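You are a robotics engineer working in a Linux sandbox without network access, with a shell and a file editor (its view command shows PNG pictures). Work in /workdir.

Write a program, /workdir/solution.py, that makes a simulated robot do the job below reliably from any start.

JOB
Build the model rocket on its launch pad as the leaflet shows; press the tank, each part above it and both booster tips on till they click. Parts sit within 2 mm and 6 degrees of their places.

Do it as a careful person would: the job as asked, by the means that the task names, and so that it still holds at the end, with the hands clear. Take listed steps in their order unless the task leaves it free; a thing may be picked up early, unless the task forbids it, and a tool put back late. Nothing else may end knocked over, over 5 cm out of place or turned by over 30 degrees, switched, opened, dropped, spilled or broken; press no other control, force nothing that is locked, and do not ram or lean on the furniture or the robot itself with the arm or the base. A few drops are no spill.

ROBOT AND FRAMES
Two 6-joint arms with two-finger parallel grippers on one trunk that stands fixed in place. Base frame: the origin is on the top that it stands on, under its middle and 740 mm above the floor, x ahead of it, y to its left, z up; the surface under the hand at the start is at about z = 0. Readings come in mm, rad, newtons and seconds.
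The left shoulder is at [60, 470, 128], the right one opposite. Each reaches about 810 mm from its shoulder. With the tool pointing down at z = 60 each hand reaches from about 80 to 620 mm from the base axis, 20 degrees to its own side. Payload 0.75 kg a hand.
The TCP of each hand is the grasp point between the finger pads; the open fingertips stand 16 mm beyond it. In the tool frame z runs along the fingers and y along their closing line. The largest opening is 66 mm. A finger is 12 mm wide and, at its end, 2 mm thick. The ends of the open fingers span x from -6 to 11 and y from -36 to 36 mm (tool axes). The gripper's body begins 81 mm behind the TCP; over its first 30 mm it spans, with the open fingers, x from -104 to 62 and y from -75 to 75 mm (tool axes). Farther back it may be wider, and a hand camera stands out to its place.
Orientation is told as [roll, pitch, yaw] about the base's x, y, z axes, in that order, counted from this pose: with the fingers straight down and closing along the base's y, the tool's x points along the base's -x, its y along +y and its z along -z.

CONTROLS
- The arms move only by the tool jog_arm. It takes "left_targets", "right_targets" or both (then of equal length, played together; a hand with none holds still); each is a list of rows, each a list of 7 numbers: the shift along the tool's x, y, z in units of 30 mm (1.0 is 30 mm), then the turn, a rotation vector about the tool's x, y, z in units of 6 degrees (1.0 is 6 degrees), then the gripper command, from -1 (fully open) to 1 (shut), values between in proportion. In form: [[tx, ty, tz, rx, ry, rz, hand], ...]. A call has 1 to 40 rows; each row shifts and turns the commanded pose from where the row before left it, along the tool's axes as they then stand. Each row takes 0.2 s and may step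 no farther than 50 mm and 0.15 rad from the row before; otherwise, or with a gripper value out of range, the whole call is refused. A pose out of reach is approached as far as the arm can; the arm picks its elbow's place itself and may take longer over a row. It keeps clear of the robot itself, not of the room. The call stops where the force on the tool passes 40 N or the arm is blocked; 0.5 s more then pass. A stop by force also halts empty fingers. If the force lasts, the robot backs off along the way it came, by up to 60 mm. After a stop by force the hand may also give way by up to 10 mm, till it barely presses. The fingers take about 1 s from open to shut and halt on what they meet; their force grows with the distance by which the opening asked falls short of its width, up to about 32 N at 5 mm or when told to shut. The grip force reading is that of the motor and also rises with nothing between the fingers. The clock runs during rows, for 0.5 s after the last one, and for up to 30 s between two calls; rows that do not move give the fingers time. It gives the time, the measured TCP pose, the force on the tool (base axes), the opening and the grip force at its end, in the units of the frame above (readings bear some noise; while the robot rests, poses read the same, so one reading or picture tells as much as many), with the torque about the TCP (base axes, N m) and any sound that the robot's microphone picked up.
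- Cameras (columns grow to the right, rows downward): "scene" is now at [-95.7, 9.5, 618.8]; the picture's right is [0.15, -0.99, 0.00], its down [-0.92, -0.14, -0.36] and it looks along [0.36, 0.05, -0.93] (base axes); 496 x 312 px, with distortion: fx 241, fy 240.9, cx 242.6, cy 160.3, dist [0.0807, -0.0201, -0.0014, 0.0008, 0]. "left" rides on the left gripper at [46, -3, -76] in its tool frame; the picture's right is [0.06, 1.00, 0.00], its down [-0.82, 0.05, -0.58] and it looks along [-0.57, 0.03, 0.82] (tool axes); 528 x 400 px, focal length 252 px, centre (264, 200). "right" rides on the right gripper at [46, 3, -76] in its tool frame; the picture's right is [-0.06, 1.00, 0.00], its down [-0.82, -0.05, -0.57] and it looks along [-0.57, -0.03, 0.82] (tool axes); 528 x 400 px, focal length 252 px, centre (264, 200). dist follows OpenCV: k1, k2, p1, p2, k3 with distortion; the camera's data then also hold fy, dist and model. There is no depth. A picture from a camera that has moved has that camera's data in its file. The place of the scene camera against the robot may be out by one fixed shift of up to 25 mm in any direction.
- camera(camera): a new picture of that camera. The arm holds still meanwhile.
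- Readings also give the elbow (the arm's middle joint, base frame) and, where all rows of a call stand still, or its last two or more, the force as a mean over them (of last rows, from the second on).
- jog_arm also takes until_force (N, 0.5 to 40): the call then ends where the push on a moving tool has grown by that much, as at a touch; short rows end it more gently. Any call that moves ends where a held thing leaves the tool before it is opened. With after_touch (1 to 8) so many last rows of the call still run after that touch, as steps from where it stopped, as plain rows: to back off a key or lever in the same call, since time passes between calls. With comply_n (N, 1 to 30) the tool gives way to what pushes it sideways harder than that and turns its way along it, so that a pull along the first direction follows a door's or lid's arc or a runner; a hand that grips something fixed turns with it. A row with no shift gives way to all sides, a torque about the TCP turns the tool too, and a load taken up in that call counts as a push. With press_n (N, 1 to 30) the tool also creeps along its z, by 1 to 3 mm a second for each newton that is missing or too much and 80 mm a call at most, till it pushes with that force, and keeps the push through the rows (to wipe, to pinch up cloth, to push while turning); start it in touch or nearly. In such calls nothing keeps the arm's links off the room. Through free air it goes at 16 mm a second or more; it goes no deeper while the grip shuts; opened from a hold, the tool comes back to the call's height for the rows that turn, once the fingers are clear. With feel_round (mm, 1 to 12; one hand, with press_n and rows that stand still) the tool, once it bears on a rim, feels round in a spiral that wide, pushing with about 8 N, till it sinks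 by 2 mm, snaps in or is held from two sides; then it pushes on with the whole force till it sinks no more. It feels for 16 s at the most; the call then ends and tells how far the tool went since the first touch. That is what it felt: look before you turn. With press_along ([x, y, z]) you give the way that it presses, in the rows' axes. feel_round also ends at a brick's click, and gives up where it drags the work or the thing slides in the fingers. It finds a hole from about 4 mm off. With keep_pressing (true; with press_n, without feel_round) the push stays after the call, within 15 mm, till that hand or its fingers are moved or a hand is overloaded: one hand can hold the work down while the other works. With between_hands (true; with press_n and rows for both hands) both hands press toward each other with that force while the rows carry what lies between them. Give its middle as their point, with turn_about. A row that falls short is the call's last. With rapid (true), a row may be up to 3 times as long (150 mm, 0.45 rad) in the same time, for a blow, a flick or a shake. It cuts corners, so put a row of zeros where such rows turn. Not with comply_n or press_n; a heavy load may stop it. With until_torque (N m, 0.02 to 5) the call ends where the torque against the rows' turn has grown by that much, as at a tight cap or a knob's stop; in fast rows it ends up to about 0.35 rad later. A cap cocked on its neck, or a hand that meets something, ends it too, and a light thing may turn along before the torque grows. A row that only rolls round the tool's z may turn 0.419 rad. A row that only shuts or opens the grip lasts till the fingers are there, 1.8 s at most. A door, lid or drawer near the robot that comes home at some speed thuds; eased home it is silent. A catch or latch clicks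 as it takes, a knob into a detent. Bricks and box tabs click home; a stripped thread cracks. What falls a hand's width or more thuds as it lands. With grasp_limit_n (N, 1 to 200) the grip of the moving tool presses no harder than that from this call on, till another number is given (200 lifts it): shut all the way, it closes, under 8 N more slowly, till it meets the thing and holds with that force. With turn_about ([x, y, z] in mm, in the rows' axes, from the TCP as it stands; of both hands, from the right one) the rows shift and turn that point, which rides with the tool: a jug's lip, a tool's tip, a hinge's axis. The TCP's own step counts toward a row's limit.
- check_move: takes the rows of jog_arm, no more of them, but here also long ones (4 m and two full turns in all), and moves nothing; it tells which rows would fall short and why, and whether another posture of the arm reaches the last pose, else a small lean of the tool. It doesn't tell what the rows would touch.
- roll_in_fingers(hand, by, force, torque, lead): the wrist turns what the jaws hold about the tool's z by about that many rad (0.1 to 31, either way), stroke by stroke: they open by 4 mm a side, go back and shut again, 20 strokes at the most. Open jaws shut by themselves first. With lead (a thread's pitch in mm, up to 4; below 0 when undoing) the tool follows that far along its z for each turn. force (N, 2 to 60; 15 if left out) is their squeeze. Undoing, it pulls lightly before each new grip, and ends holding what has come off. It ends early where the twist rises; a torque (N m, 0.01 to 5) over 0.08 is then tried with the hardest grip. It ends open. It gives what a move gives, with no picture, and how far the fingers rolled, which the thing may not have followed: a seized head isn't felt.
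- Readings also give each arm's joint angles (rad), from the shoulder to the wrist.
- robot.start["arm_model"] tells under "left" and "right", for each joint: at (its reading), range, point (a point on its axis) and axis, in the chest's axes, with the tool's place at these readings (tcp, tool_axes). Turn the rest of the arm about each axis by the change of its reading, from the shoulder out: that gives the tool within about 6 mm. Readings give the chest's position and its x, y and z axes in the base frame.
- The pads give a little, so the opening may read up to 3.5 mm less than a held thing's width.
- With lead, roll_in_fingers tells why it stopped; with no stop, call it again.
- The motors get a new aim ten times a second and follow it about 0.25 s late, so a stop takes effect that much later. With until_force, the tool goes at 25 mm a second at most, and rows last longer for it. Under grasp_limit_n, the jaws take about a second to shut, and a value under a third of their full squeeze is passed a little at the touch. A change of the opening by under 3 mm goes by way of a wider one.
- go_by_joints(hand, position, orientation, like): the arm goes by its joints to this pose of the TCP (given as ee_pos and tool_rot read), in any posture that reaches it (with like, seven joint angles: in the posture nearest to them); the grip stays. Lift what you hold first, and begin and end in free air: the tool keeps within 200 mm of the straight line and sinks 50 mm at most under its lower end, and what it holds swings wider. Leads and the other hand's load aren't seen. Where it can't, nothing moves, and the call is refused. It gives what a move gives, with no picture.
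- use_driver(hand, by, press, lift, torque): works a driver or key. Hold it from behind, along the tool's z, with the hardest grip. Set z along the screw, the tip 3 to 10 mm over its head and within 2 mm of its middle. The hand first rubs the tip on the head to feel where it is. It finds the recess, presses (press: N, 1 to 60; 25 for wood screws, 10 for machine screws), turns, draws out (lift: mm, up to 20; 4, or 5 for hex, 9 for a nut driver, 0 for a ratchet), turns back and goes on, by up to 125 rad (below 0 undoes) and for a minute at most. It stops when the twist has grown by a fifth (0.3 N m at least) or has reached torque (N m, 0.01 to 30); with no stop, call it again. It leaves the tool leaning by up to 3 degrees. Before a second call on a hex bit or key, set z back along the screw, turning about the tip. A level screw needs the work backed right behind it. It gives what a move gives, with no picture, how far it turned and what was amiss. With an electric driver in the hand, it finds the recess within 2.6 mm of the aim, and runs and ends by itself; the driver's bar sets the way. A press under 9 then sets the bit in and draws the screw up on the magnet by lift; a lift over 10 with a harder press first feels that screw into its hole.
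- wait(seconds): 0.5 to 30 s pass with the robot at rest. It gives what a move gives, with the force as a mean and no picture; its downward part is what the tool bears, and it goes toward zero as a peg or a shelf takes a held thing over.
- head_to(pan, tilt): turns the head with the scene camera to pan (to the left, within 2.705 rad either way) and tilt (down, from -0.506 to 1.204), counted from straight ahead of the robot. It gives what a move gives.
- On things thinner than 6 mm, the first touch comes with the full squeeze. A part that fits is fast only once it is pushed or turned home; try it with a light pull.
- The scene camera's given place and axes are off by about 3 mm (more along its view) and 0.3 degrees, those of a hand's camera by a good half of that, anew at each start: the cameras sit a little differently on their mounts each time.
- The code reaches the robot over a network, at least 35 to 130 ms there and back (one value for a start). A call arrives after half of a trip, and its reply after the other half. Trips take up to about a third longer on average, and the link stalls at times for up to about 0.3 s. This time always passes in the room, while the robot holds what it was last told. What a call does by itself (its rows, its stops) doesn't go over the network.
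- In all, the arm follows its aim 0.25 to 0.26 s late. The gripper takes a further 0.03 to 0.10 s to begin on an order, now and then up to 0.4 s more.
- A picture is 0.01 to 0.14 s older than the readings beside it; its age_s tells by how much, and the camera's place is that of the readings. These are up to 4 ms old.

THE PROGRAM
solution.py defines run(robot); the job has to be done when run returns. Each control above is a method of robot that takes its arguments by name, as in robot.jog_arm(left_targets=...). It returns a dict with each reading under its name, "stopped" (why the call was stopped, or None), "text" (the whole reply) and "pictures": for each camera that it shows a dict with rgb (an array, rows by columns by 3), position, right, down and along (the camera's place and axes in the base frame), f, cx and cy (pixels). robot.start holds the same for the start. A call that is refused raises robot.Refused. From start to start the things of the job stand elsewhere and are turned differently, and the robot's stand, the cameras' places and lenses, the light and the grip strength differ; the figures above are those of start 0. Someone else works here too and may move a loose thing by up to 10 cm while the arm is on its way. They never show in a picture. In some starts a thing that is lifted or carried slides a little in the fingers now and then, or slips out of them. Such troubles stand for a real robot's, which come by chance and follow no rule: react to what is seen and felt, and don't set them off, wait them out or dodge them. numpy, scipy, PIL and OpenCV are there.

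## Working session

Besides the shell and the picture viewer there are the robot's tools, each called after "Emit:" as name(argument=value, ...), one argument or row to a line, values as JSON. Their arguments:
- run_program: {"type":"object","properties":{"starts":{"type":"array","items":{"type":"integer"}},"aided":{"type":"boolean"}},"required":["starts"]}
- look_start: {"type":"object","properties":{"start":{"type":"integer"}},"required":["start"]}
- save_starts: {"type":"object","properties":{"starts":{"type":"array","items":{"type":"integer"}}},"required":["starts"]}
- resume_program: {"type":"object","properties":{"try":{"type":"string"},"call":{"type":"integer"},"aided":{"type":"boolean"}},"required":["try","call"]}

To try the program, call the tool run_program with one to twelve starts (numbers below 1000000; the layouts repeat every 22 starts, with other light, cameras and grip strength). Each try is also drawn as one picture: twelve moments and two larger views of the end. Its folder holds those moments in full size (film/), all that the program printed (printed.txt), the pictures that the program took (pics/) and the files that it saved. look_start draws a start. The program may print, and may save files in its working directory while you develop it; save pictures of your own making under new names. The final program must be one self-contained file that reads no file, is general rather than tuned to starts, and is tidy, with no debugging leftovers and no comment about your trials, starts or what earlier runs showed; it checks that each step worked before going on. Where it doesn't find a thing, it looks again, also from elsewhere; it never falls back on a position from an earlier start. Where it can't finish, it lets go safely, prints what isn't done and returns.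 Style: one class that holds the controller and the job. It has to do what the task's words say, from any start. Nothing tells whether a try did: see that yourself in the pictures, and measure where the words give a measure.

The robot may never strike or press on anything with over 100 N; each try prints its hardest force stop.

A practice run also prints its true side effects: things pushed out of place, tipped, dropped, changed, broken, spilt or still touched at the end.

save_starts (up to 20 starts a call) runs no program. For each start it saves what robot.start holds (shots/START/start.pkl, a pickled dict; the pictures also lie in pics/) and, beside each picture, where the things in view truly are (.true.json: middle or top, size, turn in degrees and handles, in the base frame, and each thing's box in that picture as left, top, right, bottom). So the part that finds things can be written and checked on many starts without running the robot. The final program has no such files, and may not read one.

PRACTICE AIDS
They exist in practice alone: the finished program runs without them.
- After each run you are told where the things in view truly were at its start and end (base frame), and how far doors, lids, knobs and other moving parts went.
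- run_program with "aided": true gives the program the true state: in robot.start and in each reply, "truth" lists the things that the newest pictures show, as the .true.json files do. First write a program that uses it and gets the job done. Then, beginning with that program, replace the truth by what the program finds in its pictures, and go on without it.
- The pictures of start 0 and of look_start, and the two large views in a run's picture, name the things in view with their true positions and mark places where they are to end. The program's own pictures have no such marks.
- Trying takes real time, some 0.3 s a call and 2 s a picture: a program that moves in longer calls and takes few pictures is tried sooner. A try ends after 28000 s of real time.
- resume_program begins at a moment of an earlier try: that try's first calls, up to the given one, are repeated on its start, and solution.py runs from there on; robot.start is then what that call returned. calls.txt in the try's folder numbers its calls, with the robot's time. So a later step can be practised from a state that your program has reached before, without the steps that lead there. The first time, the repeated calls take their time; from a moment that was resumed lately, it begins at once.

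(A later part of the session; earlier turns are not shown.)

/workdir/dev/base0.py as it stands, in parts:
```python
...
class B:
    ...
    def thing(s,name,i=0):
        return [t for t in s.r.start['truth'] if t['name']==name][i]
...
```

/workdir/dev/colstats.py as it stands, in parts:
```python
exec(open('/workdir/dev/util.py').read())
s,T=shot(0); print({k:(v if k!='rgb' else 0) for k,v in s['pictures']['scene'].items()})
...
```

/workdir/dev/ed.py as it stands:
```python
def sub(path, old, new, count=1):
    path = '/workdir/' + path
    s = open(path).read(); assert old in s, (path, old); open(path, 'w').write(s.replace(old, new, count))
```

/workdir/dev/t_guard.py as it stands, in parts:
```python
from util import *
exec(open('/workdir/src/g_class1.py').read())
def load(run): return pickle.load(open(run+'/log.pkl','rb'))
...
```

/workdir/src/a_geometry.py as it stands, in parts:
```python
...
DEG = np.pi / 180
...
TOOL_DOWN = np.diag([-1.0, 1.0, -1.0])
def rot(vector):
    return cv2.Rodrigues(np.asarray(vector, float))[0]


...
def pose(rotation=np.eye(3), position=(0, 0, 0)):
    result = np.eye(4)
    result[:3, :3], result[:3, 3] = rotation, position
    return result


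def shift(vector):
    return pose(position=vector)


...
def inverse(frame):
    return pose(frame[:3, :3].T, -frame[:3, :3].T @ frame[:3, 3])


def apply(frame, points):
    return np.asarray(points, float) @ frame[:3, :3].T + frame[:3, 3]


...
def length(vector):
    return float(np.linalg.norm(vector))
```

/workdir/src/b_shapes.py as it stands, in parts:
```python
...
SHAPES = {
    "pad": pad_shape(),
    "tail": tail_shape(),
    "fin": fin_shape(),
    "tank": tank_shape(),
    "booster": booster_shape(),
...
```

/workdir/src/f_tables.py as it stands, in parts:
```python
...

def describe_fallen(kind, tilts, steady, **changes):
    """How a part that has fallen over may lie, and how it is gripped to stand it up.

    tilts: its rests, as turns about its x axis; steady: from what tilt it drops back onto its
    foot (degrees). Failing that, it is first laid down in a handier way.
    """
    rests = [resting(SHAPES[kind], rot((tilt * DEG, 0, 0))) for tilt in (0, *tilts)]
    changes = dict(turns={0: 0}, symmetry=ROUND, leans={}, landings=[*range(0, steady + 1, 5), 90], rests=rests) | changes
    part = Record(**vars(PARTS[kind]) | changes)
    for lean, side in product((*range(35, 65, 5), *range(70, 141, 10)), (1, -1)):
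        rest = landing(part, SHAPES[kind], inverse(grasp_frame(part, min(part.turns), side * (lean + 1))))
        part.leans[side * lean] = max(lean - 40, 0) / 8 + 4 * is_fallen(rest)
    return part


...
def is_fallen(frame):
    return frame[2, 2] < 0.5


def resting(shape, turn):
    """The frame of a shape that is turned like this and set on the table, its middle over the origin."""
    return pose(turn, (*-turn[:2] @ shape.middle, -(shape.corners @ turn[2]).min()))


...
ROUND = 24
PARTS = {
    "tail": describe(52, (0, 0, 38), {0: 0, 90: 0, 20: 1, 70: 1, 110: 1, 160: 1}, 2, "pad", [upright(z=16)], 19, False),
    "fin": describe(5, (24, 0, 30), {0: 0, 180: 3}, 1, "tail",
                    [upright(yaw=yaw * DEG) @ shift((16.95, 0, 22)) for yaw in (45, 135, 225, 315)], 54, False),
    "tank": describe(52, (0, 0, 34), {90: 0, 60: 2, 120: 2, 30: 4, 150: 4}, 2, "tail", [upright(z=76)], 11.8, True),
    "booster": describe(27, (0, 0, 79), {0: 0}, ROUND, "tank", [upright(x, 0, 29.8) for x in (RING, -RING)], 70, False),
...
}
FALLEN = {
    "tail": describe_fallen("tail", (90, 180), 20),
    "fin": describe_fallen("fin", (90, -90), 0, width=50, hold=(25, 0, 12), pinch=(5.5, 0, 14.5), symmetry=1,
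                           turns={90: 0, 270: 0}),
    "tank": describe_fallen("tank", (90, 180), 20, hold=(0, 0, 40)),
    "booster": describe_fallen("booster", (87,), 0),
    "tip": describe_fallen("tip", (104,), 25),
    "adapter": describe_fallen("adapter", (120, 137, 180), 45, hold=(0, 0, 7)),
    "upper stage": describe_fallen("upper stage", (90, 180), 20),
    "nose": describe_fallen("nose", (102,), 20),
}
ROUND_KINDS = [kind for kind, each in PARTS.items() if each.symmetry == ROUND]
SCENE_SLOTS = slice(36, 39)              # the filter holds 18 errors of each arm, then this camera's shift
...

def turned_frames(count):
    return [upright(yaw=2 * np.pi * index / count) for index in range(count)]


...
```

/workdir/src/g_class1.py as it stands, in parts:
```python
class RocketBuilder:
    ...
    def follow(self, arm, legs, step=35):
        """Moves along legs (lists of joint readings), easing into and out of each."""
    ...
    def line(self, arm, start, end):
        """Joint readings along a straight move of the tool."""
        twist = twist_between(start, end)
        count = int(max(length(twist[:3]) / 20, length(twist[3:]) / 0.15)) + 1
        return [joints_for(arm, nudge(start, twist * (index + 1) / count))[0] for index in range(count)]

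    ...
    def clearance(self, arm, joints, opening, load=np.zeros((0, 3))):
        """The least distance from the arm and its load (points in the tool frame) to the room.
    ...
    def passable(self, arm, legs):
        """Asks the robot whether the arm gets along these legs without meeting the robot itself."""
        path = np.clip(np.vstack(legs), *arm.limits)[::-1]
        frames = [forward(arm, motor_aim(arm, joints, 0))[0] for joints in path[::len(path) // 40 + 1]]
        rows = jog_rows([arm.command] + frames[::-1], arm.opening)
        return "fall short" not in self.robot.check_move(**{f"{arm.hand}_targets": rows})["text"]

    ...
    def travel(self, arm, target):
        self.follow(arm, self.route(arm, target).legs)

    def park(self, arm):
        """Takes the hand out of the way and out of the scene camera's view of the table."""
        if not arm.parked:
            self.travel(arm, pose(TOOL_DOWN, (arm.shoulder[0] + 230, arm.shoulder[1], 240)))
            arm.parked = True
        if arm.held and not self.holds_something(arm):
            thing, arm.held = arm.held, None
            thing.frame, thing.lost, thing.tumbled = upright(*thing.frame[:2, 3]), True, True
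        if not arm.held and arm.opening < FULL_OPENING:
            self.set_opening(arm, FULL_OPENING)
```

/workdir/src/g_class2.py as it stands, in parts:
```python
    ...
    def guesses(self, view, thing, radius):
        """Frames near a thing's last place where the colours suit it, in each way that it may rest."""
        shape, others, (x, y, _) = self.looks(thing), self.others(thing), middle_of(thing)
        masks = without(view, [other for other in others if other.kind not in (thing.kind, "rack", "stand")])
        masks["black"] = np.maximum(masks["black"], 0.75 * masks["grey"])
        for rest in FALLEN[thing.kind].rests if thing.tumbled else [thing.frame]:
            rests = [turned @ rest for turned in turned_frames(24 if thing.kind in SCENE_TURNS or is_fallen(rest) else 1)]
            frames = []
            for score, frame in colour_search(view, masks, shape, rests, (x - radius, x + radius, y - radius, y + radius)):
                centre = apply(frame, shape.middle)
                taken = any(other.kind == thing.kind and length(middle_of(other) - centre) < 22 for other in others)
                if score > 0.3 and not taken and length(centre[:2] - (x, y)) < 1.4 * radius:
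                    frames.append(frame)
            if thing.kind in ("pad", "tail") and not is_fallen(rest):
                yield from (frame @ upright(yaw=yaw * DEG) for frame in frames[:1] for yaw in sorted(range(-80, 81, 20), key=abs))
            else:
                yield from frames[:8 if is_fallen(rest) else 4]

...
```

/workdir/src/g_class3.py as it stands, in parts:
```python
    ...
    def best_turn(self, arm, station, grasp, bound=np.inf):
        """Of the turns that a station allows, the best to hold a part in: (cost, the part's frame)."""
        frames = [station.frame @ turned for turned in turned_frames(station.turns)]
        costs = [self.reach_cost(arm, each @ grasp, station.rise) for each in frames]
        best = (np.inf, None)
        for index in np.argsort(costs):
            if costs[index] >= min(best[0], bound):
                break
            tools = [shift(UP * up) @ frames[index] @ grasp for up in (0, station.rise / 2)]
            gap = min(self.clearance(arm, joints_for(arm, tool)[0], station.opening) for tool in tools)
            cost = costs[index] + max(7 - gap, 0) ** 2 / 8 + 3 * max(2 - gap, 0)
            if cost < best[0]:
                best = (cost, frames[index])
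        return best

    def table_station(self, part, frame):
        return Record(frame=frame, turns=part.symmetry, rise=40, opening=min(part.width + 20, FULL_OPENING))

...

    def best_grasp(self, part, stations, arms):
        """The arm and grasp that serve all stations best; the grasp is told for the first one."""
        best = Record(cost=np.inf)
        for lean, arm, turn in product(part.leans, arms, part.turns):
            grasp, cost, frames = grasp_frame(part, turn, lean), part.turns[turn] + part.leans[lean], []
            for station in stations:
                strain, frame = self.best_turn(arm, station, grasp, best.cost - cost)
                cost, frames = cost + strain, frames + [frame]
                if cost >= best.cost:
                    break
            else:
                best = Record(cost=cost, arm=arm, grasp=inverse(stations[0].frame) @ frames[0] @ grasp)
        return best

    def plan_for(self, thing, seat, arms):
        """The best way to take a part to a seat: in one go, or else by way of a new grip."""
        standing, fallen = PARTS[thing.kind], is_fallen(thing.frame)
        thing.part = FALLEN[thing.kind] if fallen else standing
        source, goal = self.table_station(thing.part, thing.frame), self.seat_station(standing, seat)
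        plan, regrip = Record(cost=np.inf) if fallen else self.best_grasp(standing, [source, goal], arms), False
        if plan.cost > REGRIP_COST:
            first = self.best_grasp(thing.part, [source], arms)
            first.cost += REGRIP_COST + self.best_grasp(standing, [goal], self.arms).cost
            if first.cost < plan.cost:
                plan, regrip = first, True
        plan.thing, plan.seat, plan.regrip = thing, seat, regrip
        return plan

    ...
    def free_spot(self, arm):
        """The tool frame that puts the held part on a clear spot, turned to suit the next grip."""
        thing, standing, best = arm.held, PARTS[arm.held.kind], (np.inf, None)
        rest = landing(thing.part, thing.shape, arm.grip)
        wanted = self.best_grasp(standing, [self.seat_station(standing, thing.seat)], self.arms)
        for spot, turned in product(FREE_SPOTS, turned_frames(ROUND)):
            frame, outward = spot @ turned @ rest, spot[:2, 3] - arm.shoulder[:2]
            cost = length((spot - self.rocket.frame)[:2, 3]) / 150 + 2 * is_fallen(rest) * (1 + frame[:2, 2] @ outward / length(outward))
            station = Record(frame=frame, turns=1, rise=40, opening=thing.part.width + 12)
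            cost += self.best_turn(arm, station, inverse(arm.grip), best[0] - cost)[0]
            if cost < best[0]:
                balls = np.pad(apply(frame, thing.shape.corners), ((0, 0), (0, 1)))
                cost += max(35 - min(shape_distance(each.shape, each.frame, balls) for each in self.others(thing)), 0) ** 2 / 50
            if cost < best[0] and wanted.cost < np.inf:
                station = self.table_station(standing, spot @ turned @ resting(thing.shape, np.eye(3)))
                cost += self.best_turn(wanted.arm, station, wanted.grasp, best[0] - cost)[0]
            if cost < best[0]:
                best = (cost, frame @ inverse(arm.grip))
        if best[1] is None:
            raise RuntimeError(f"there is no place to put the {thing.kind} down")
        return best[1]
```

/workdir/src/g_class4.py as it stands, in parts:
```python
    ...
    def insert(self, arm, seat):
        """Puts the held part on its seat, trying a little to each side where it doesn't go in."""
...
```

View /workdir/runs/019_start3/film.png

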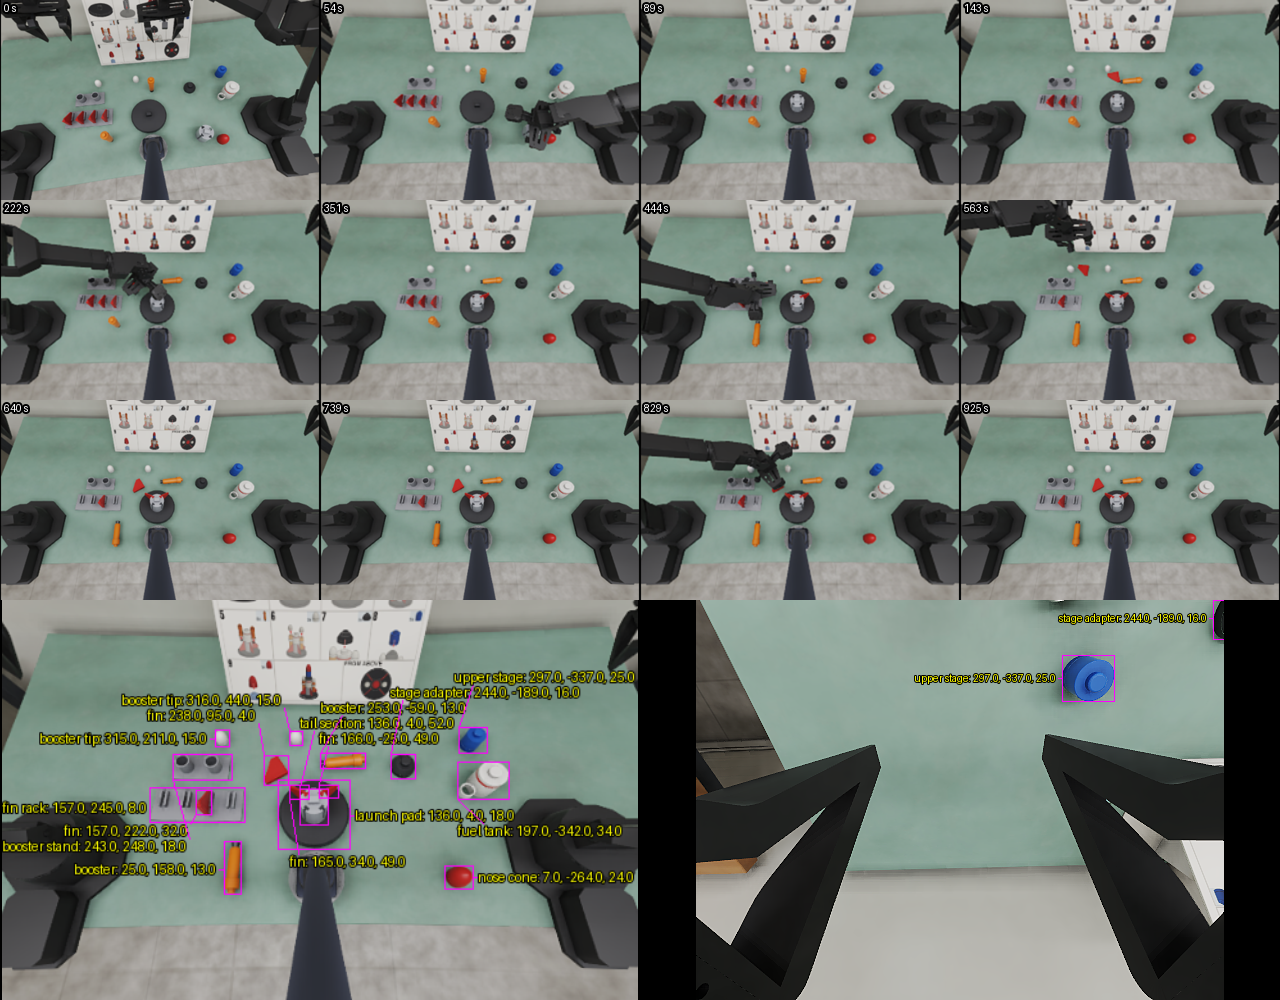

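```bash
cd /workdir; cat dev/calls.py; cd dev; python calls.py 019_start12 420 446 | cut -c1-260; grep -n "locate . fin\|grip fin" ../runs/019_start7/trace.txt | sed -n 5,16p | cut -c1-260; sed -n '/^\[411 /,/^\[446 /p' ../runs/019_start7/trace.txt | grep "locate" | cut -c1-300
```

```text
# calls.py RUN a b : prints calls a..b
import pickle,sys,glob,numpy as np
np.set_printoptions(suppress=True,precision=2,linewidth=200)
log=pickle.load(open(glob.glob(f'/workdir/runs/{sys.argv[1]}/log.pkl')[0],'rb'))
a,b=int(sys.argv[2]),int(sys.argv[3])
for e in log:
    if e[0]=='call' and a<=e[1]<=b:
        k,d=e[3],e[4]
        h='left' if 'left_targets' in k or k.get('hand')=='left' or k.get('camera')=='left' else 'right'
        rows=k.get(h+'_targets')
        print(e[1],e[2],h,len(rows) if rows else '', 't',d.get('time'),d.get(h+'_ee_pos'),'F',d.get(h+'_wrist_force'),'w',d.get(h+'_grip_width'),d.get(h+'_gripper_force'),np.array(d.get(h+'_joint angles',[])))
        if '-t' in sys.argv: print(d['text'])
420 camera right  t None None F None w None None []
422 jog_arm left 21 t 665.3 [22.3, 99.8, 144.5] F [1.5, -1.5, 3.9] w 66.1 0.2 [ 1.68  0.08  0.    1.76 -0.01  1.31  0.68]
423 camera left  t None None F None w None None []
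424 jog_arm left 2 t 672.9 [22.1, 100.4, 143.0] F [0.4, 0.5, 2.4] w 25.2 0.0 [ 1.68  0.08  0.    1.76 -0.01  1.31  0.68]
426 jog_arm left 10 t 675.9 [37.3, 61.7, 83.6] F [-0.4, -2.3, 3.8] w 25.2 0.1 [ 1.86  0.06  0.    2.19 -0.98  0.62  1.58]
427 camera left  t None None F None w None None []
428 jog_arm left 40 t 679.8 [36.8, 63.3, 82.8] F [4.1, 8.4, 0.9] w 25.2 0.1 [ 1.94  0.2   0.    1.99 -0.86  0.99  1.88]
429 go_by_joints left  t 680.7 [36.8, 63.2, 82.8] F [-0.7, -3.0, -1.4] w 25.2 0.1 [ 1.94  0.2   0.    1.99 -0.86  0.99  1.88]
437 jog_arm left 27 t 684.9 [36.8, 63.3, 83.0] F [-0.7, -2.7, -1.8] w 25.2 0.1 [ 1.94  0.2   0.    1.99 -0.86  0.99  1.88]
438 go_by_joints left  t 685.7 [36.8, 63.3, 83.0] F [-0.9, -2.5, -1.9] w 25.2 0.1 [ 1.94  0.2   0.    1.99 -0.86  0.99  1.88]
446 jog_arm left 27 t 690.2 [36.8, 63.4, 83.1] F [-0.5, -2.3, -1.2] w 25.2 0.1 [ 1.94  0.2   0.    1.99 -0.86  0.99  1.88]
64:[106 t175]   locate l fin True [180.  136.   26.8] tilt 0 az 0 yaw 137 moved 0.5 inn [ 3.3 -3.  -1.6 -0.3 -0.6 -0.1] 0.66/111/0.98 0.70/100/0.97 0.55/97/0.75 0.63/102/0.76 0.70/117/0.98 best 0.70 2.2s
65:[110 t181]   locate l fin True [180.5 136.5  26.9] tilt 0 az 0 yaw 137 moved 0.6 inn [ 1.8 -1.8  1.4 -0.1 -0.1 -0.5] 0.70/112/0.92 0.59/100/0.94 0.65/114/0.23 0.68/108/0.95 0.71/113/0.91 best 0.71 1.5s
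68:[113 t185]   locate l fin True [180.6 136.4  26.9] tilt 0 az 0 yaw 137 moved 0.2 inn [ 0.3  0.1  1.6 -0.3 -0.8 -0.2] 0.66/91/0.92 0.58/86/0.96 0.43/64/0.69 0.57/95/0.16 0.43/54/0.63 best 0.66 1.3s
69:[119 t197]   grip fin True w 3.8 hold [-2.4  0.7  4.6] axis [13.1 -0.2] chg [-5.  -1.2  7.7] [ 0.8 -3.7 -4.5] 0.49/42/0.91 0.55/25/0.98
72:[122 t199]   grip fin True w 3.8 hold [-5.6  0.5 11. ] axis [17.2  0.7] chg [-5.7  0.2  7.6] [ 0.3 -4.3  2.2] 0.53/42/0.92 0.66/52/1.00
89:[148 t226]   grip fin True w 3.6 hold [-8.2  0.3 10.2] axis [18.5  1.2] chg [-3.5 -0.6 -0.5] [ 0.5 -1.3 -0. ] 0.66/51/1.00 0.69/63/0.98
103:[169 t246]   grip fin True w 3.6 hold [-6.4 -0.2  9.9] axis [16.8  1.5] chg [ 2.9 -0.  -0.7] [-0.1  1.7  1.4] 0.75/67/1.00 0.73/65/1.00
118:[193 t270]   grip fin True w 3.7 hold [ 1.6 -0.  12.9] axis [9.7 1.6] chg [12.5 -0.3  0.9] [ 0.3  7.4 -0.9] 0.68/64/1.00 0.76/72/1.00
133:[213 t291]   grip fin True w 3.8 hold [ 2.3  0.1 12.8] axis [9.2 1.8] chg [ 1.  -0.3 -0.3] [ 0.3  0.5 -0.9] 0.65/65/1.00 0.70/76/1.00
145:[229 t308]   grip fin True w 3.8 hold [ 5.5 -0.8 14.6] axis [5.  0.1] chg [5.6 1.4 0.3] [-2.1  4.2  3.3] 0.66/55/1.00 0.74/76/1.00
159:[245 t326]   locate l fin True [180.5 -40.5  48.8] tilt 3 az 0 yaw -39 moved 3.2 inn [ 3.1 -0.5  0.1 -1.7  2.5  3.1] 0.66/56/1.00 best 0.66 0.1s
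165:[251 t338]   locate l fin True [ 52.7 188.5  32. ] tilt 0 az -0 yaw -2 moved 0.4 inn [ 0.5  0.1  0.1  0.1 -0.3  0.2] 0.79/131/1.00 best 0.79 0.1s
[414 t595]   locate l fin True [298.2 192.1  26.9] tilt 0 az 0 yaw 56 moved 14.0 inn [ -2.8 -15.9  -1.1  -1.7  -0.6  10.7] 0.59/103/0.96 0.53/90/0.27 0.61/101/0.69 0.59/103/0.96 best 0.61 2.3s
[418 t601]   locate l fin True [296.8 190.   26.9] tilt 0 az -0 yaw -128 moved 47.4 inn [ 0.   0.  -1.7  0.1 -0.1 -0. ] 0.50/77/0.69 0.58/101/1.00 0.60/103/1.00 0.58/97/0.05 0.62/103/0.02 best 0.60 1.9s
[428 t628]   locate l fin True [295.7 190.5  26.9] tilt 0 az 0 yaw -128 moved 1.5 inn [-3.5  1.5 -0.1 -0.2  0.4  1. ] 69 55 69 50 44 49 46 46 42 52 50 35 52 best 0.69 3.6s
[432 t635]   locate l fin False [295.7 190.5  26.9] tilt 0 az 0 yaw -128 moved 0.0 inn None 51 45 48 38 50 35 42 41 42 45 47 47 31 34 45 53 39 39  4.0s
[439 t653]   locate l fin True [295.4 190.3  26.8] tilt 0 az -0 yaw -128 moved 0.3 inn [-0.9 -0.7  0.7  0.5 -0.5 -0. ] 0.73/104/1.00 0.47/80/0.07 0.71/102/1.00 0.64/111/0.00 0.58/100/0.00 best 0.73 1.9s
[443 t659]   locate l fin True [299.1 196.2  27. ] tilt 0 az -0 yaw -127 moved 7.0 inn [ 0.   0.  -0.6  0.7  1.3  0. ] 0.54/82/1.00 0.44/59/0.77 0.55/83/1.00 0.57/97/1.00 0.58/100/0.06 best 0.57 2.0s
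[446 t663]   locate l fin False [299.1 196.2  27. ] tilt 0 az -0 yaw -127 moved 0.0 inn None 0.33/43/1.00 0.35/44/0.77 0.44/55/0.96 0.37/48/0.93 0.48/72/0.14  1.9s
```

```bash
cd /workdir; cat src/d_colour.py; sed -n '/^def best_fit/,$p' src/c_vision.py; sed -n 1,110p src/b_shapes.py
```

```text
def ramp(values, low, high):
    return np.clip((values - low) / (high - low), 0, 1)


def colour_masks(view):
    """How well each pixel has each part colour, judged against the colour of the table."""
    if view.colours is None:
        logs = np.log(view.image + 3)
        green = logs[..., 1] - np.maximum(logs[..., 0], logs[..., 2]) - (view.image[..., 1] < 45)
        logs = logs - np.median(logs[green > np.percentile(green, 96) - 0.08], 0)
        light, redness, blueness = logs.mean(2), logs[..., 0] - logs[..., 1], logs[..., 2] - logs[..., 1]
        dull = ramp(np.hypot(redness - 0.16, blueness - 0.12), 0.4, 0.25)
        pale = dull * ramp(0.8 * redness + 0.6 * blueness, 0.06, 0.13) * ramp(light, -0.7, -0.45)
        view.colours = {
            "table": ramp(np.hypot(redness, blueness), 0.13, 0.07) * ramp(light, -0.8, -0.5),
            "pale": pale,
            "white": pale * ramp(light, -0.1, 0.25),
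            "grey": pale * ramp(light, 0.5, 0.3),
            "black": dull * ramp(light, -0.45, -0.65),
            "red": ramp(redness, 0.4, 0.7) * ramp(blueness, -0.5, -0.25),
            "orange": ramp(redness, 0.25, 0.45) * ramp(blueness, -0.2, -0.5),
            "blue": ramp(blueness - redness, 0.3, 0.8),
        }
    return view.colours


def fill_outline(image, pixels, value):
    outline = cv2.convexHull(np.round(pixels.clip(-2000, 2000) * 16).astype(np.int32))
    cv2.fillConvexPoly(image, outline, value, shift=4)


def covered_by(view, things):
    """Which pixels lie within the outlines of these things."""
    covered = np.zeros(view.image.shape[:2], np.uint8)
    for thing in things:
        for _, corners in thing.shape.patches:
            pixels = project(view, apply(thing.frame, corners))
            if in_picture(view, pixels, -300).all():
                fill_outline(covered, pixels, 1)
    return covered > 0


def without(view, things, weights=1.0):
    """The colour masks, weighted, with the outlines of these things wiped out."""
    keep = (~covered_by(view, things) * weights).astype(np.float32)
    return {colour: mask * keep for colour, mask in colour_masks(view).items()}


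def changes(view, earlier):
    """Which pixels differ between two pictures from the same place."""
    ratios = np.log((view.image + 20) / (earlier.image + 20))
    return np.abs(ratios - np.median(ratios, (0, 1))).max(2) > 0.1


def colour_share(view, shape, frame):
    """How well the colours inside the shape's outline agree with it; glare may turn black grey."""
    masks, shares = colour_masks(view), []
    for colour, corners in shape.patches:
        points = apply(frame, 0.65 * corners + 0.35 * corners.mean(0))
        columns, rows = project(view, points[unblocked(view, points)]).round().astype(int).T
        allowed = {each for each, _ in shape.patches} | {{"white": "pale", "grey": "pale", "black": "grey"}.get(colour, colour)}
        shares += list(np.sum([masks[each][rows, columns] for each in allowed], 0).clip(0, 1))
    return np.mean(shares) if len(shares) > 9 else 1.0


def is_good(view, shape, fit, score):
    return fit.score > score and fit.matched > 18 and colour_share(view, shape, fit.frame) > 0.5


def colour_templates(shape, frame, eye, level, half, cell):
    """Per colour, the weights for the shape as the eye sees it against the plane z = level."""
    labels = np.zeros((2 * half + 1, 2 * half + 1), np.uint8)
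    patches = [(colour, apply(frame, corners)) for colour, corners in shape.patches]
    colours = sorted({colour for colour, _ in patches})
    for colour, corners in sorted(patches, key=lambda patch: patch[1][:, 2].max()):
        cast = eye + (corners - eye) * (eye[2] - level) / np.maximum(eye[2] - corners[:, 2:], 20)
        fill_outline(labels, (cast - apply(frame, shape.middle))[:, :2] / cell + half, colours.index(colour) + 1)
    inside = (labels > 0).astype(np.uint8)
    ring = (cv2.dilate(inside, np.ones((7, 7))) - cv2.dilate(inside, np.ones((3, 3)))).astype(np.float32)
    templates = [(colour, (labels == index + 1) / max(inside.sum(), 1)) for index, colour in enumerate(colours)]
    if "table" in colours:
        return templates
    main = shape.patches[-1][0]
    return templates + [("pale" if main in ("white", "grey") else main, -ring / max(ring.sum(), 1))]


def colour_search(view, masks, shape, rests, area):
    """Places where the shape, in one of its rests, matches the colours: (score, frame), best first.

    All rests have the same height; `area` is (x from, x to, y from, y to) for the shape's middle.
    """
    eye, level = view.frame[:3, 3], apply(rests[0], shape.middle)[2]
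    cell = max(1.5, shape.radius / 30, (eye[2] - level) / 300)
    half = int(1.3 * shape.radius / cell) + 5
    tile = int(max((eye[2] - level) / 7, shape.radius) / cell)
    xs = area[0] + cell * np.arange(-half, (area[1] - area[0]) / cell + half + tile)
    ys = area[2] + cell * np.arange(-half, (area[3] - area[2]) / cell + half + tile)
    pixels = project(view, np.stack(np.meshgrid(xs, ys, [level]), -1)[:, :, 0]).astype(np.float32)
    flat = {colour: cv2.remap(mask, pixels, None, cv2.INTER_LINEAR) for colour, mask in masks.items()}
    blob = flat[shape.patches[-1][0]]
    blob = cv2.GaussianBlur(blob, (0, 0), half / 5) - cv2.GaussianBlur(blob, (0, 0), half / 2)
    tiles = sorted((-blob[row:row + tile, column:column + tile].max(), row, column)
                   for row in range(half, len(ys) - half - tile, tile)
                   for column in range(half, len(xs) - half - tile, tile))

    def match(row, column, rest):
        window = np.s_[row - half:row + tile + half, column - half:column + tile + half]
        frame = shift((xs[column + tile // 2], ys[row + tile // 2], level) - apply(rest, shape.middle)) @ rest
        scores = sum(cv2.matchTemplate(flat[colour][window], weights.astype(np.float32), cv2.TM_CCORR)
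                     for colour, weights in colour_templates(shape, frame, eye, level, half, cell))
        _, score, _, best = cv2.minMaxLoc(scores)
        return score, shift([*(np.array(best) - tile // 2) * cell, 0]) @ frame

    tiles = [place[1:] for place in tiles[:max(10, 40 // len(rests))]]
    if len(rests) > 3:
        tiles = sorted(tiles, key=lambda place: -max(match(*place, rest)[0] for rest in rests[::3]))[:4]
    return sorted((match(*place, rest) for place in tiles for rest in rests), key=lambda found: -found[0])


def best_fit(view, shape, expected, covariance):
    """The better of the fits from the expected frame and from the best of a scattered search."""
    fits = [fit_edges(view, shape, expected, expected, covariance),
            fit_edges(view, shape, scatter_search(view, shape, expected, covariance), expected, covariance, (2, 1, 0.5))]
    return max(fits, key=lambda fit: fit.score)


# ------------------------------------------------------------------------------------ shapes
# A shape has edge samples (points, tangents), samples of round walls whose outline depends on
# the view, solids that hide edges (cones, hulls), and coloured convex patches.

SAMPLE_SPACING = 2.4
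RING = 40.6                              # from the tank's axis to that of a booster


def new_shape():
    return Record(points=[], tangents=[], walls=[], cones=[], hulls=[], patches=[])


def planes(points):
    return np.unique(ConvexHull(points).equations.round(5), axis=0)


def rectangle(a, b, z):
    return [(a, b, z), (-a, b, z), (-a, -b, z), (a, -b, z)]


def circle(radius, z, count, x=0.0, y=0.0):
    angles = (np.arange(count) + 0.5) * 2 * np.pi / count
    return np.c_[x + radius * np.cos(angles), y + radius * np.sin(angles), np.full(count, z)]


def add_edges(shape, corners, closed=False):
    corners = np.array(corners, float)
    for start, end in zip(corners, np.roll(corners, -1, 0) if closed else corners[1:]):
        count = int(np.ceil(length(end - start) / SAMPLE_SPACING))
        shape.points += list(np.linspace(start, end, count + 2)[1:-1])
        shape.tangents += [end - start] * count


def add_circles(shape, circles, x=0.0):
    for radius, z in circles:
        points = circle(radius, z, int(np.clip(2 * np.pi * radius / SAMPLE_SPACING, 20, 100)), x)
        shape.points += list(points)
        shape.tangents += list(np.cross(UP, points - (x, 0, z)))


def add_lathe(shape, profile, colour=None, x=0.0, bore=0.0, smooth=False):
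    """Adds a solid of revolution from (radius, height) pairs; its corners show unless smooth."""
    for (r0, z0), (r1, z1) in zip(profile, profile[1:]):
        if z1 > z0:
            shape.cones.append((x, 0, r0, z0, r1, z1, bore))
            slope = (r1 - r0) / (z1 - z0)
            heights = np.arange(z0 + 0.5, z1, 0.8)
            shape.walls += [(x, 0, r0 + slope * (z - z0), z, slope) for z in heights]
    add_circles(shape, profile[:1] if smooth else profile, x)
    if colour:
        shape.patches.append((colour, np.vstack([circle(r, z, 16, x) for r, z in profile])))


def add_block(shape, corners, colour=None):
    shape.hulls.append(planes(corners))
    if colour:
        shape.patches.append((colour, np.array(corners, float)))


def add_peg(shape, colour, radius, foot, shoulder, top):
    add_lathe(shape, [(radius, foot), (radius, shoulder), (radius - 1.35, top)], colour)


def add_key(shape, colour, foot, shoulder, top):
    levels = [rectangle(11, 7.1, foot), rectangle(11, 7.1, shoulder), rectangle(9.05, 5.15, top)]
    add_block(shape, sum(levels, []), colour)
    for level in levels:
        add_edges(shape, level, closed=True)
    for upright_edge in zip(levels[0], levels[1]):
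        add_edges(shape, upright_edge)


def finished(shape):
    for field, width in (("points", 3), ("tangents", 3), ("walls", 5), ("cones", 7)):
        setattr(shape, field, np.array(getattr(shape, field), float).reshape(-1, width))
    shape.tangents /= np.linalg.norm(shape.tangents, axis=1, keepdims=True)
    shape.corners = np.vstack([points for _, points in shape.patches])
    shape.solids = [planes(points) for _, points in shape.patches]
    shape.middle = (shape.corners.min(0) + shape.corners.max(0)) / 2
    shape.radius = np.linalg.norm(shape.corners - shape.middle, axis=1).max()
    shape.height = shape.corners[:, 2].max()
    return shape


def joined(members):
    """One shape from (shape, upright frame) pairs."""
    whole = new_shape()
    for shape, frame in members:
        turn, offset = frame[:3, :3], frame[:3, 3]
        whole.points += list(apply(frame, shape.points))
        whole.tangents += list(shape.tangents @ turn.T)
        for field, heights in (("walls", [3]), ("cones", [3, 5])):
            rows = getattr(shape, field).copy()
            rows[:, :2] = rows[:, :2] @ turn[:2, :2].T + offset[:2]
            rows[:, heights] += offset[2]
            getattr(whole, field).extend(rows)
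        whole.hulls += [hull @ inverse(frame) for hull in shape.hulls]
        whole.patches += [(colour, apply(frame, points)) for colour, points in shape.patches]
    return finished(whole)


def pad_shape():
    shape = new_shape()
    add_lathe(shape, [(72, 0), (72, 11.2), (68.1, 15.8)], "black")
    add_key(shape, "black", 15.8, 32.4, 35.2)
    return finished(shape)


def tail_shape():
    shape = new_shape()
```

```bash
cd /workdir; cp -r src old/src_019; cat > /tmp/e2.py <<'EOF'
import sys; sys.path.insert(0,'/workdir/dev')
from ed import sub
sub('src/f_tables.py', '''def describe_fallen(kind, tilts, steady, **changes):
    """How a part that has fallen over may lie, and how it is gripped to stand it up.

    tilts: its rests, as turns about its x axis; steady: from what tilt it drops back onto its
    foot (degrees). Failing that, it is first laid down in a handier way.
    """
    rests = [resting(SHAPES[kind], rot((tilt * DEG, 0, 0))) for tilt in (0, *tilts)]
    changes = dict(turns={0: 0}, symmetry=ROUND, leans={}, landings=[*range(0, steady + 1, 5), 90], rests=rests) | changes
    part = Record(**vars(PARTS[kind]) | changes)
''', '''def describe_fallen(kind, tilts, steady, hinge=(1, 0, 0), **changes):
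    """How a part that has fallen over may lie, and how it is then gripped to stand it up.

    tilts: its rests, as turns about the hinge; steady: from what tilt it drops back onto its
    foot (degrees). Failing that, it is first laid down in a handier way.
    """
    part = Record(**vars(PARTS[kind]) | dict(turns={0: 0}, symmetry=1 if kind == "fin" else ROUND) | changes)
    part.kind, part.leans, part.landings = kind, {}, [*range(0, steady + 1, 5), 90]
    part.rests = [resting(SHAPES[kind], rot(np.multiply(hinge, tilt * DEG))) for tilt in tilts]
''')
sub('src/f_tables.py', '''FALLEN = {
    "tail": describe_fallen("tail", (90, 180), 20),
    "fin": describe_fallen("fin", (90, -90), 0, width=50, hold=(25, 0, 12), pinch=(5.5, 0, 14.5), symmetry=1,
                           turns={90: 0, 270: 0}),
    "tank": describe_fallen("tank", (90, 180), 20, hold=(0, 0, 40)),
    "booster": describe_fallen("booster", (87,), 0),
    "tip": describe_fallen("tip", (104,), 25),
    "adapter": describe_fallen("adapter", (120, 137, 180), 45, hold=(0, 0, 7)),
    "upper stage": describe_fallen("upper stage", (90, 180), 20),
    "nose": describe_fallen("nose", (102,), 20),
}
''', '''FALLEN = [
    describe_fallen("tail", (90, 180), 20),
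    describe_fallen("fin", (90, -90), 0, width=50, hold=(25, 0, 12), pinch=(5.5, 0, 14.5), turns={90: 0, 270: 0}),
    describe_fallen("fin", (-90,), 10, (0, 1, 0), hold=(26, 0, 24), turns={0: 0, 180: 0}),
    describe_fallen("fin", (137,), 40, (0, 1, 0), width=10, hold=(3, 0, 24), turns={0: 0, 180: 0}),
    describe_fallen("tank", (90, 180), 20, hold=(0, 0, 40)),
    describe_fallen("booster", (87,), 0),
    describe_fallen("tip", (104,), 25),
    describe_fallen("adapter", (120, 137, 180), 45, hold=(0, 0, 7)),
    describe_fallen("upper stage", (90, 180), 20),
    describe_fallen("nose", (102,), 20),
]
''')
sub('src/f_tables.py', '''def turned_frames(count):''', '''def all_rests(thing):
    return [resting(thing.shape, np.eye(3))] + [rest for way in FALLEN if way.kind == thing.kind for rest in way.rests]


def handling(thing):
    """The description of a part that suits the way in which it rests."""
    if not is_fallen(thing.frame):
        return PARTS[thing.kind]
    return max((way for way in FALLEN if way.kind == thing.kind),
               key=lambda way: max(rest[2, :3] @ thing.frame[2, :3] for rest in way.rests))


def turned_frames(count):''')
sub('src/g_class2.py', 'FALLEN[thing.kind].rests if thing.tumbled', 'all_rests(thing) if thing.tumbled')
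sub('src/g_class3.py', '''        standing, fallen = PARTS[thing.kind], is_fallen(thing.frame)
        thing.part = FALLEN[thing.kind] if fallen else standing
''', '''        standing, fallen, thing.part = PARTS[thing.kind], is_fallen(thing.frame), handling(thing)
''')
sub('src/g_class3.py', '''        frames = [station.frame @ turned for turned in turned_frames(station.turns)]
''', '''        frames = [station.frame @ turned for turned in turned_frames(station.turns * (bound > 0))]
''')
sub('src/g_class3.py', '''    def best_grasp(self, part, stations, arms):''', '''    def best_grasp(self, part, stations, arms, bound=np.inf):''')
sub('src/g_class3.py', '''grasp, best.cost - cost)
                cost, frames = cost + strain, frames + [frame]
                if cost >= best.cost:
                    break
            else:
                best = Record(cost=cost, arm=arm, grasp=inverse(stations[0].frame) @ frames[0] @ grasp)
''', '''grasp, bound - cost)
                cost, frames = cost + strain, frames + [frame]
                if cost >= bound:
                    break
            else:
                best, bound = Record(cost=cost, arm=arm, grasp=inverse(stations[0].frame) @ frames[0] @ grasp), cost
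''')
sub('src/g_class3.py', '''            frame, outward = spot @ turned @ rest, spot[:2, 3] - arm.shoulder[:2]
            cost = length((spot - self.rocket.frame)[:2, 3]) / 150 + 2 * is_fallen(rest) * (1 + frame[:2, 2] @ outward / length(outward))
''', '''            frame, cost = spot @ turned @ rest, length((spot - self.rocket.frame)[:2, 3]) / 150
''')
sub('src/g_class3.py', '''            if cost < best[0] and wanted.cost < np.inf:
''', '''            if cost < best[0] and is_fallen(rest):
                cost += self.best_grasp(thing.part, [self.table_station(thing.part, frame)], [arm], best[0] - cost).cost
            elif cost < best[0] and wanted.cost < np.inf:
''')
sub('src/g_class1.py', '''    def park(self, arm):
        """Takes the hand out of the way and out of the scene camera's view of the table."""
        if not arm.parked:
            self.travel(arm, pose(TOOL_DOWN, (arm.shoulder[0] + 230, arm.shoulder[1], 240)))
            arm.parked = True
''', '''    def back_off(self, arm):
        """Takes a step to the side with most room, for a hand that is too near to the robot to rise."""
        tool = self.tool(arm)
        legs = [self.line(arm, tool, shift(apply(turned, (25, 0, 5))) @ tool) for turned in turned_frames(8)]
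        self.follow(arm, [max(legs, key=lambda leg: self.clearance(arm, leg[-1], arm.opening) + 40 * self.passable(arm, [leg]))])

    def park(self, arm):
        """Takes the hand out of the way and out of the scene camera's view of the table."""
        if not arm.parked:
            place = pose(TOOL_DOWN, (arm.shoulder[0] + 230, arm.shoulder[1], 240))
            route = self.route(arm, place)
            if not route.free and arm.mishaps and np.abs(arm.mishaps[-1] - arm.parking).max() < 0.01:
                self.back_off(arm)
                route = self.route(arm, place)
            self.follow(arm, route.legs)
            arm.parked = True
''')
EOF
python /tmp/e2.py; grep -n "check_move" runs/01[57]*/trace.txt | wc -l; grep -c "check_move" runs/017*/trace.txt; sed -n '/^\[429 /,/^\[438 /p' runs/019_start12/trace.txt | cut -c1-260; grep -n "stopped short" runs/01[4-8]*/trace.txt | cut -c1-120
```

```text
118
runs/017_start24/trace.txt:0
runs/017_start27/trace.txt:0
runs/017_start29/trace.txt:0
runs/017_start31/trace.txt:6
runs/017_start32/trace.txt:0
runs/017_start33/trace.txt:0
runs/017_start36/trace.txt:0
runs/017_start39/trace.txt:0
runs/017_start40/trace.txt:0
runs/017_start41/trace.txt:0
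runs/017_start48/trace.txt:1
runs/017_start50/trace.txt:42
[429 t681] Setback: the left arm stopped short.
[430 t681]   check_move left hand would fall short: row 1, 2, 3, 4, 5, 6, 7, 8, 9 (row 1: the arm would meet the robot's body; short by 20.0 mm and 0.0 rad; another posture of the arm reaches the last pose)
[431 t681]   check_move left hand would fall short: row 1, 2, 3, 4, 5, 6, 7, 8, 9, 10, 11, 12, 36 (row 1: the arm would meet the robot's body; short by 20.0 mm and 0.0 rad; another posture of the arm reaches the last pose)
[432 t681]   check_move left hand would fall short: row 1, 2, 3, 4, 5, 6, 7, 8, 9 (row 1: the arm would meet the robot's body; short by 20.0 mm and 0.0 rad; another posture of the arm reaches the last pose)
[433 t681]   check_move left hand would fall short: row 1, 2, 3, 4, 5, 6, 7, 8, 9, 10, 11, 12 (row 1: the arm would meet the robot's body; short by 19.0 mm and 0.0 rad; another posture of the arm reaches the last pose)
[434 t681]   check_move left hand would fall short: row 1, 2, 3, 4, 5, 6, 7, 8, 9 (row 1: the arm would meet the robot's body; short by 39.0 mm and 0.0 rad; another posture of the arm reaches the last pose)
[435 t681]   check_move left hand would fall short: row 1, 2, 3, 4, 5, 6, 7, 8, 9, 10, 11 (row 1: the arm would meet the robot's body; short by 41.0 mm and 0.0 rad; another posture of the arm reaches the last pose)
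[436 t681]   check_move left hand would fall short: row 1, 2, 3, 4, 5, 6, 7, 8, 9, 10, 11 (row 1: the arm would meet the robot's body; short by 20.0 mm and 0.0 rad; another posture of the arm reaches the last pose)
[437 t685] ! jog_arm None ["left hand out of reach, approached as far as the arm can: row 1 (row 1: the arm would meet the robot's body; short by 27.0 mm and 0.017 rad)"]
[438 t686] Setback: the left arm stopped short.
runs/014_start10/trace.txt:171:[208 t334] Setback: the right arm stopped short.
runs/014_start2/trace.txt:292:[367 t575] Setback: the left arm stopped short.
runs/014_start4/trace.txt:156:[198 t342] Setback: the right arm stopped short.
runs/014_start4/trace.txt:337:[457 t739] Setback: the right arm stopped short.
runs/014_start4/trace.txt:343:[471 t761] Setback: the right arm stopped short.
runs/014_start4/trace.txt:349:[485 t784] Setback: the right arm stopped short.
runs/014_start4/trace.txt:355:[498 t806] Setback: the right arm stopped short.
runs/014_start5/trace.txt:157:[197 t312] Setback: the right arm stopped short.
runs/014_start6/trace.txt:101:[114 t234] Setback: the right arm stopped short.
runs/014_start6/trace.txt:103:[116 t238] Setback: the right arm stopped short.
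runs/014_start6/trace.txt:105:[118 t241] Setback: the right arm stopped short.
runs/014_start6/trace.txt:107:[120 t243] Setback: the right arm stopped short.
runs/014_start6/trace.txt:109:[122 t245] Setback: the right arm stopped short.
runs/014_start6/trace.txt:111:[124 t247] Setback: the right arm stopped short.
runs/014_start6/trace.txt:113:[126 t249] Setback: the right arm stopped short.
runs/014_start6/trace.txt:115:[128 t251] Setback: the right arm stopped short.
runs/014_start6/trace.txt:117:[130 t253] Setback: the right arm stopped short.
runs/014_start6/trace.txt:119:[132 t256] Setback: the right arm stopped short.
runs/014_start6/trace.txt:121:[134 t257] Setback: the right arm stopped short.
runs/014_start6/trace.txt:123:[136 t259] Setback: the right arm stopped short.
runs/014_start6/trace.txt:125:[138 t261] Setback: the right arm stopped short.
runs/014_start6/trace.txt:127:[140 t263] Setback: the right arm stopped short.
runs/014_start6/trace.txt:129:[142 t265] Setback: the right arm stopped short.
runs/014_start6/trace.txt:131:[144 t267] Setback: the right arm stopped short.
runs/014_start6/trace.txt:133:[146 t269] Setback: the right arm stopped short.
runs/015_start14/trace.txt:129:[177 t280] Setback: the left arm stopped short.
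runs/015_start14/trace.txt:135:[189 t300] Setback: the left arm stopped short.
runs/015_start14/trace.txt:146:[204 t323] Setback: the left arm stopped short.
runs/015_start14/trace.txt:157:[219 t346] Setback: the left arm stopped short.
runs/015_start14/trace.txt:162:[230 t364] Setback: the left arm stopped short.
runs/015_start14/trace.txt:173:[245 t383] Setback: the left arm stopped short.
runs/015_start14/trace.txt:178:[256 t404] Setback: the left arm stopped short.
runs/015_start14/trace.txt:183:[269 t427] Setback: the left arm stopped short.
runs/015_start14/trace.txt:187:[281 t454] Setback: the left arm stopped short.
runs/015_start14/trace.txt:198:[296 t472] Setback: the left arm stopped short.
runs/015_start14/trace.txt:203:[309 t494] Setback: the left arm stopped short.
runs/015_start14/trace.txt:208:[321 t517] Setback: the left arm stopped short.
runs/015_start14/trace.txt:212:[332 t542] Setback: the left arm stopped short.
runs/015_start14/trace.txt:223:[347 t561] Setback: the left arm stopped short.
runs/015_start19/trace.txt:53:[62 t95] Setback: the right arm stopped short.
runs/015_start19/trace.txt:63:[78 t119] Setback: the right arm stopped short.
runs/015_start19/trace.txt:73:[94 t142] Setback: the right arm stopped short.
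runs/015_start19/trace.txt:83:[110 t166] Setback: the right arm stopped short.
runs/015_start26/trace.txt:107:[160 t261] Setback: the left arm stopped short.
runs/015_start26/trace.txt:163:[253 t383] Setback: the right arm stopped short.
runs/015_start26/trace.txt:169:[265 t397] Setback: the right arm stopped short.
runs/015_start26/trace.txt:175:[281 t421] Setback: the right arm stopped short.
runs/015_start26/trace.txt:181:[294 t440] Setback: the right arm stopped short.
runs/015_start26/trace.txt:185:[303 t452] Setback: the right arm stopped short.
runs/015_start26/trace.txt:190:[316 t473] Setback: the right arm stopped short.
runs/015_start26/trace.txt:194:[326 t500] Setback: the right arm stopped short.
runs/015_start26/trace.txt:198:[335 t512] Setback: the right arm stopped short.
runs/015_start26/trace.txt:203:[346 t531] Setback: the right arm stopped short.
runs/015_start26/trace.txt:207:[356 t558] Setback: the right arm stopped short.
runs/015_start26/trace.txt:213:[370 t580] Setback: the right arm stopped short.
runs/015_start26/trace.txt:217:[380 t607] Setback: the right arm stopped short.
runs/015_start26/trace.txt:221:[389 t619] Setback: the right arm stopped short.
runs/015_start26/trace.txt:225:[398 t636] Setback: the right arm stopped short.
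runs/015_start28/trace.txt:136:[190 t301] Setback: the right arm stopped short.
runs/015_start28/trace.txt:150:[207 t326] Setback: the right arm stopped short.
runs/015_start28/trace.txt:164:[224 t351] Setback: the right arm stopped short.
runs/015_start28/trace.txt:228:[332 t509] Setback: the right arm stopped short.
runs/015_start28/trace.txt:232:[346 t538] Setback: the right arm stopped short.
runs/017_start31/trace.txt:206:[303 t449] Setback: the left arm stopped short.
runs/017_start31/trace.txt:1317:[2226 t2515] Setback: the left arm stopped short.
runs/017_start31/trace.txt:1395:[2365 t2683] Setback: the right arm stopped short.
runs/017_start48/trace.txt:170:[267 t397] Setback: the right arm stopped short.
runs/017_start50/trace.txt:112:[157 t238] Setback: the right arm stopped short.
runs/017_start50/trace.txt:122:[171 t254] Setback: the right arm stopped short.
runs/017_start50/trace.txt:132:[187 t273] Setback: the right arm stopped short.
runs/017_start50/trace.txt:142:[203 t292] Setback: the right arm stopped short.
runs/017_start50/trace.txt:153:[219 t310] Setback: the right arm stopped short.
runs/017_start50/trace.txt:163:[237 t331] Setback: the right arm stopped short.
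```

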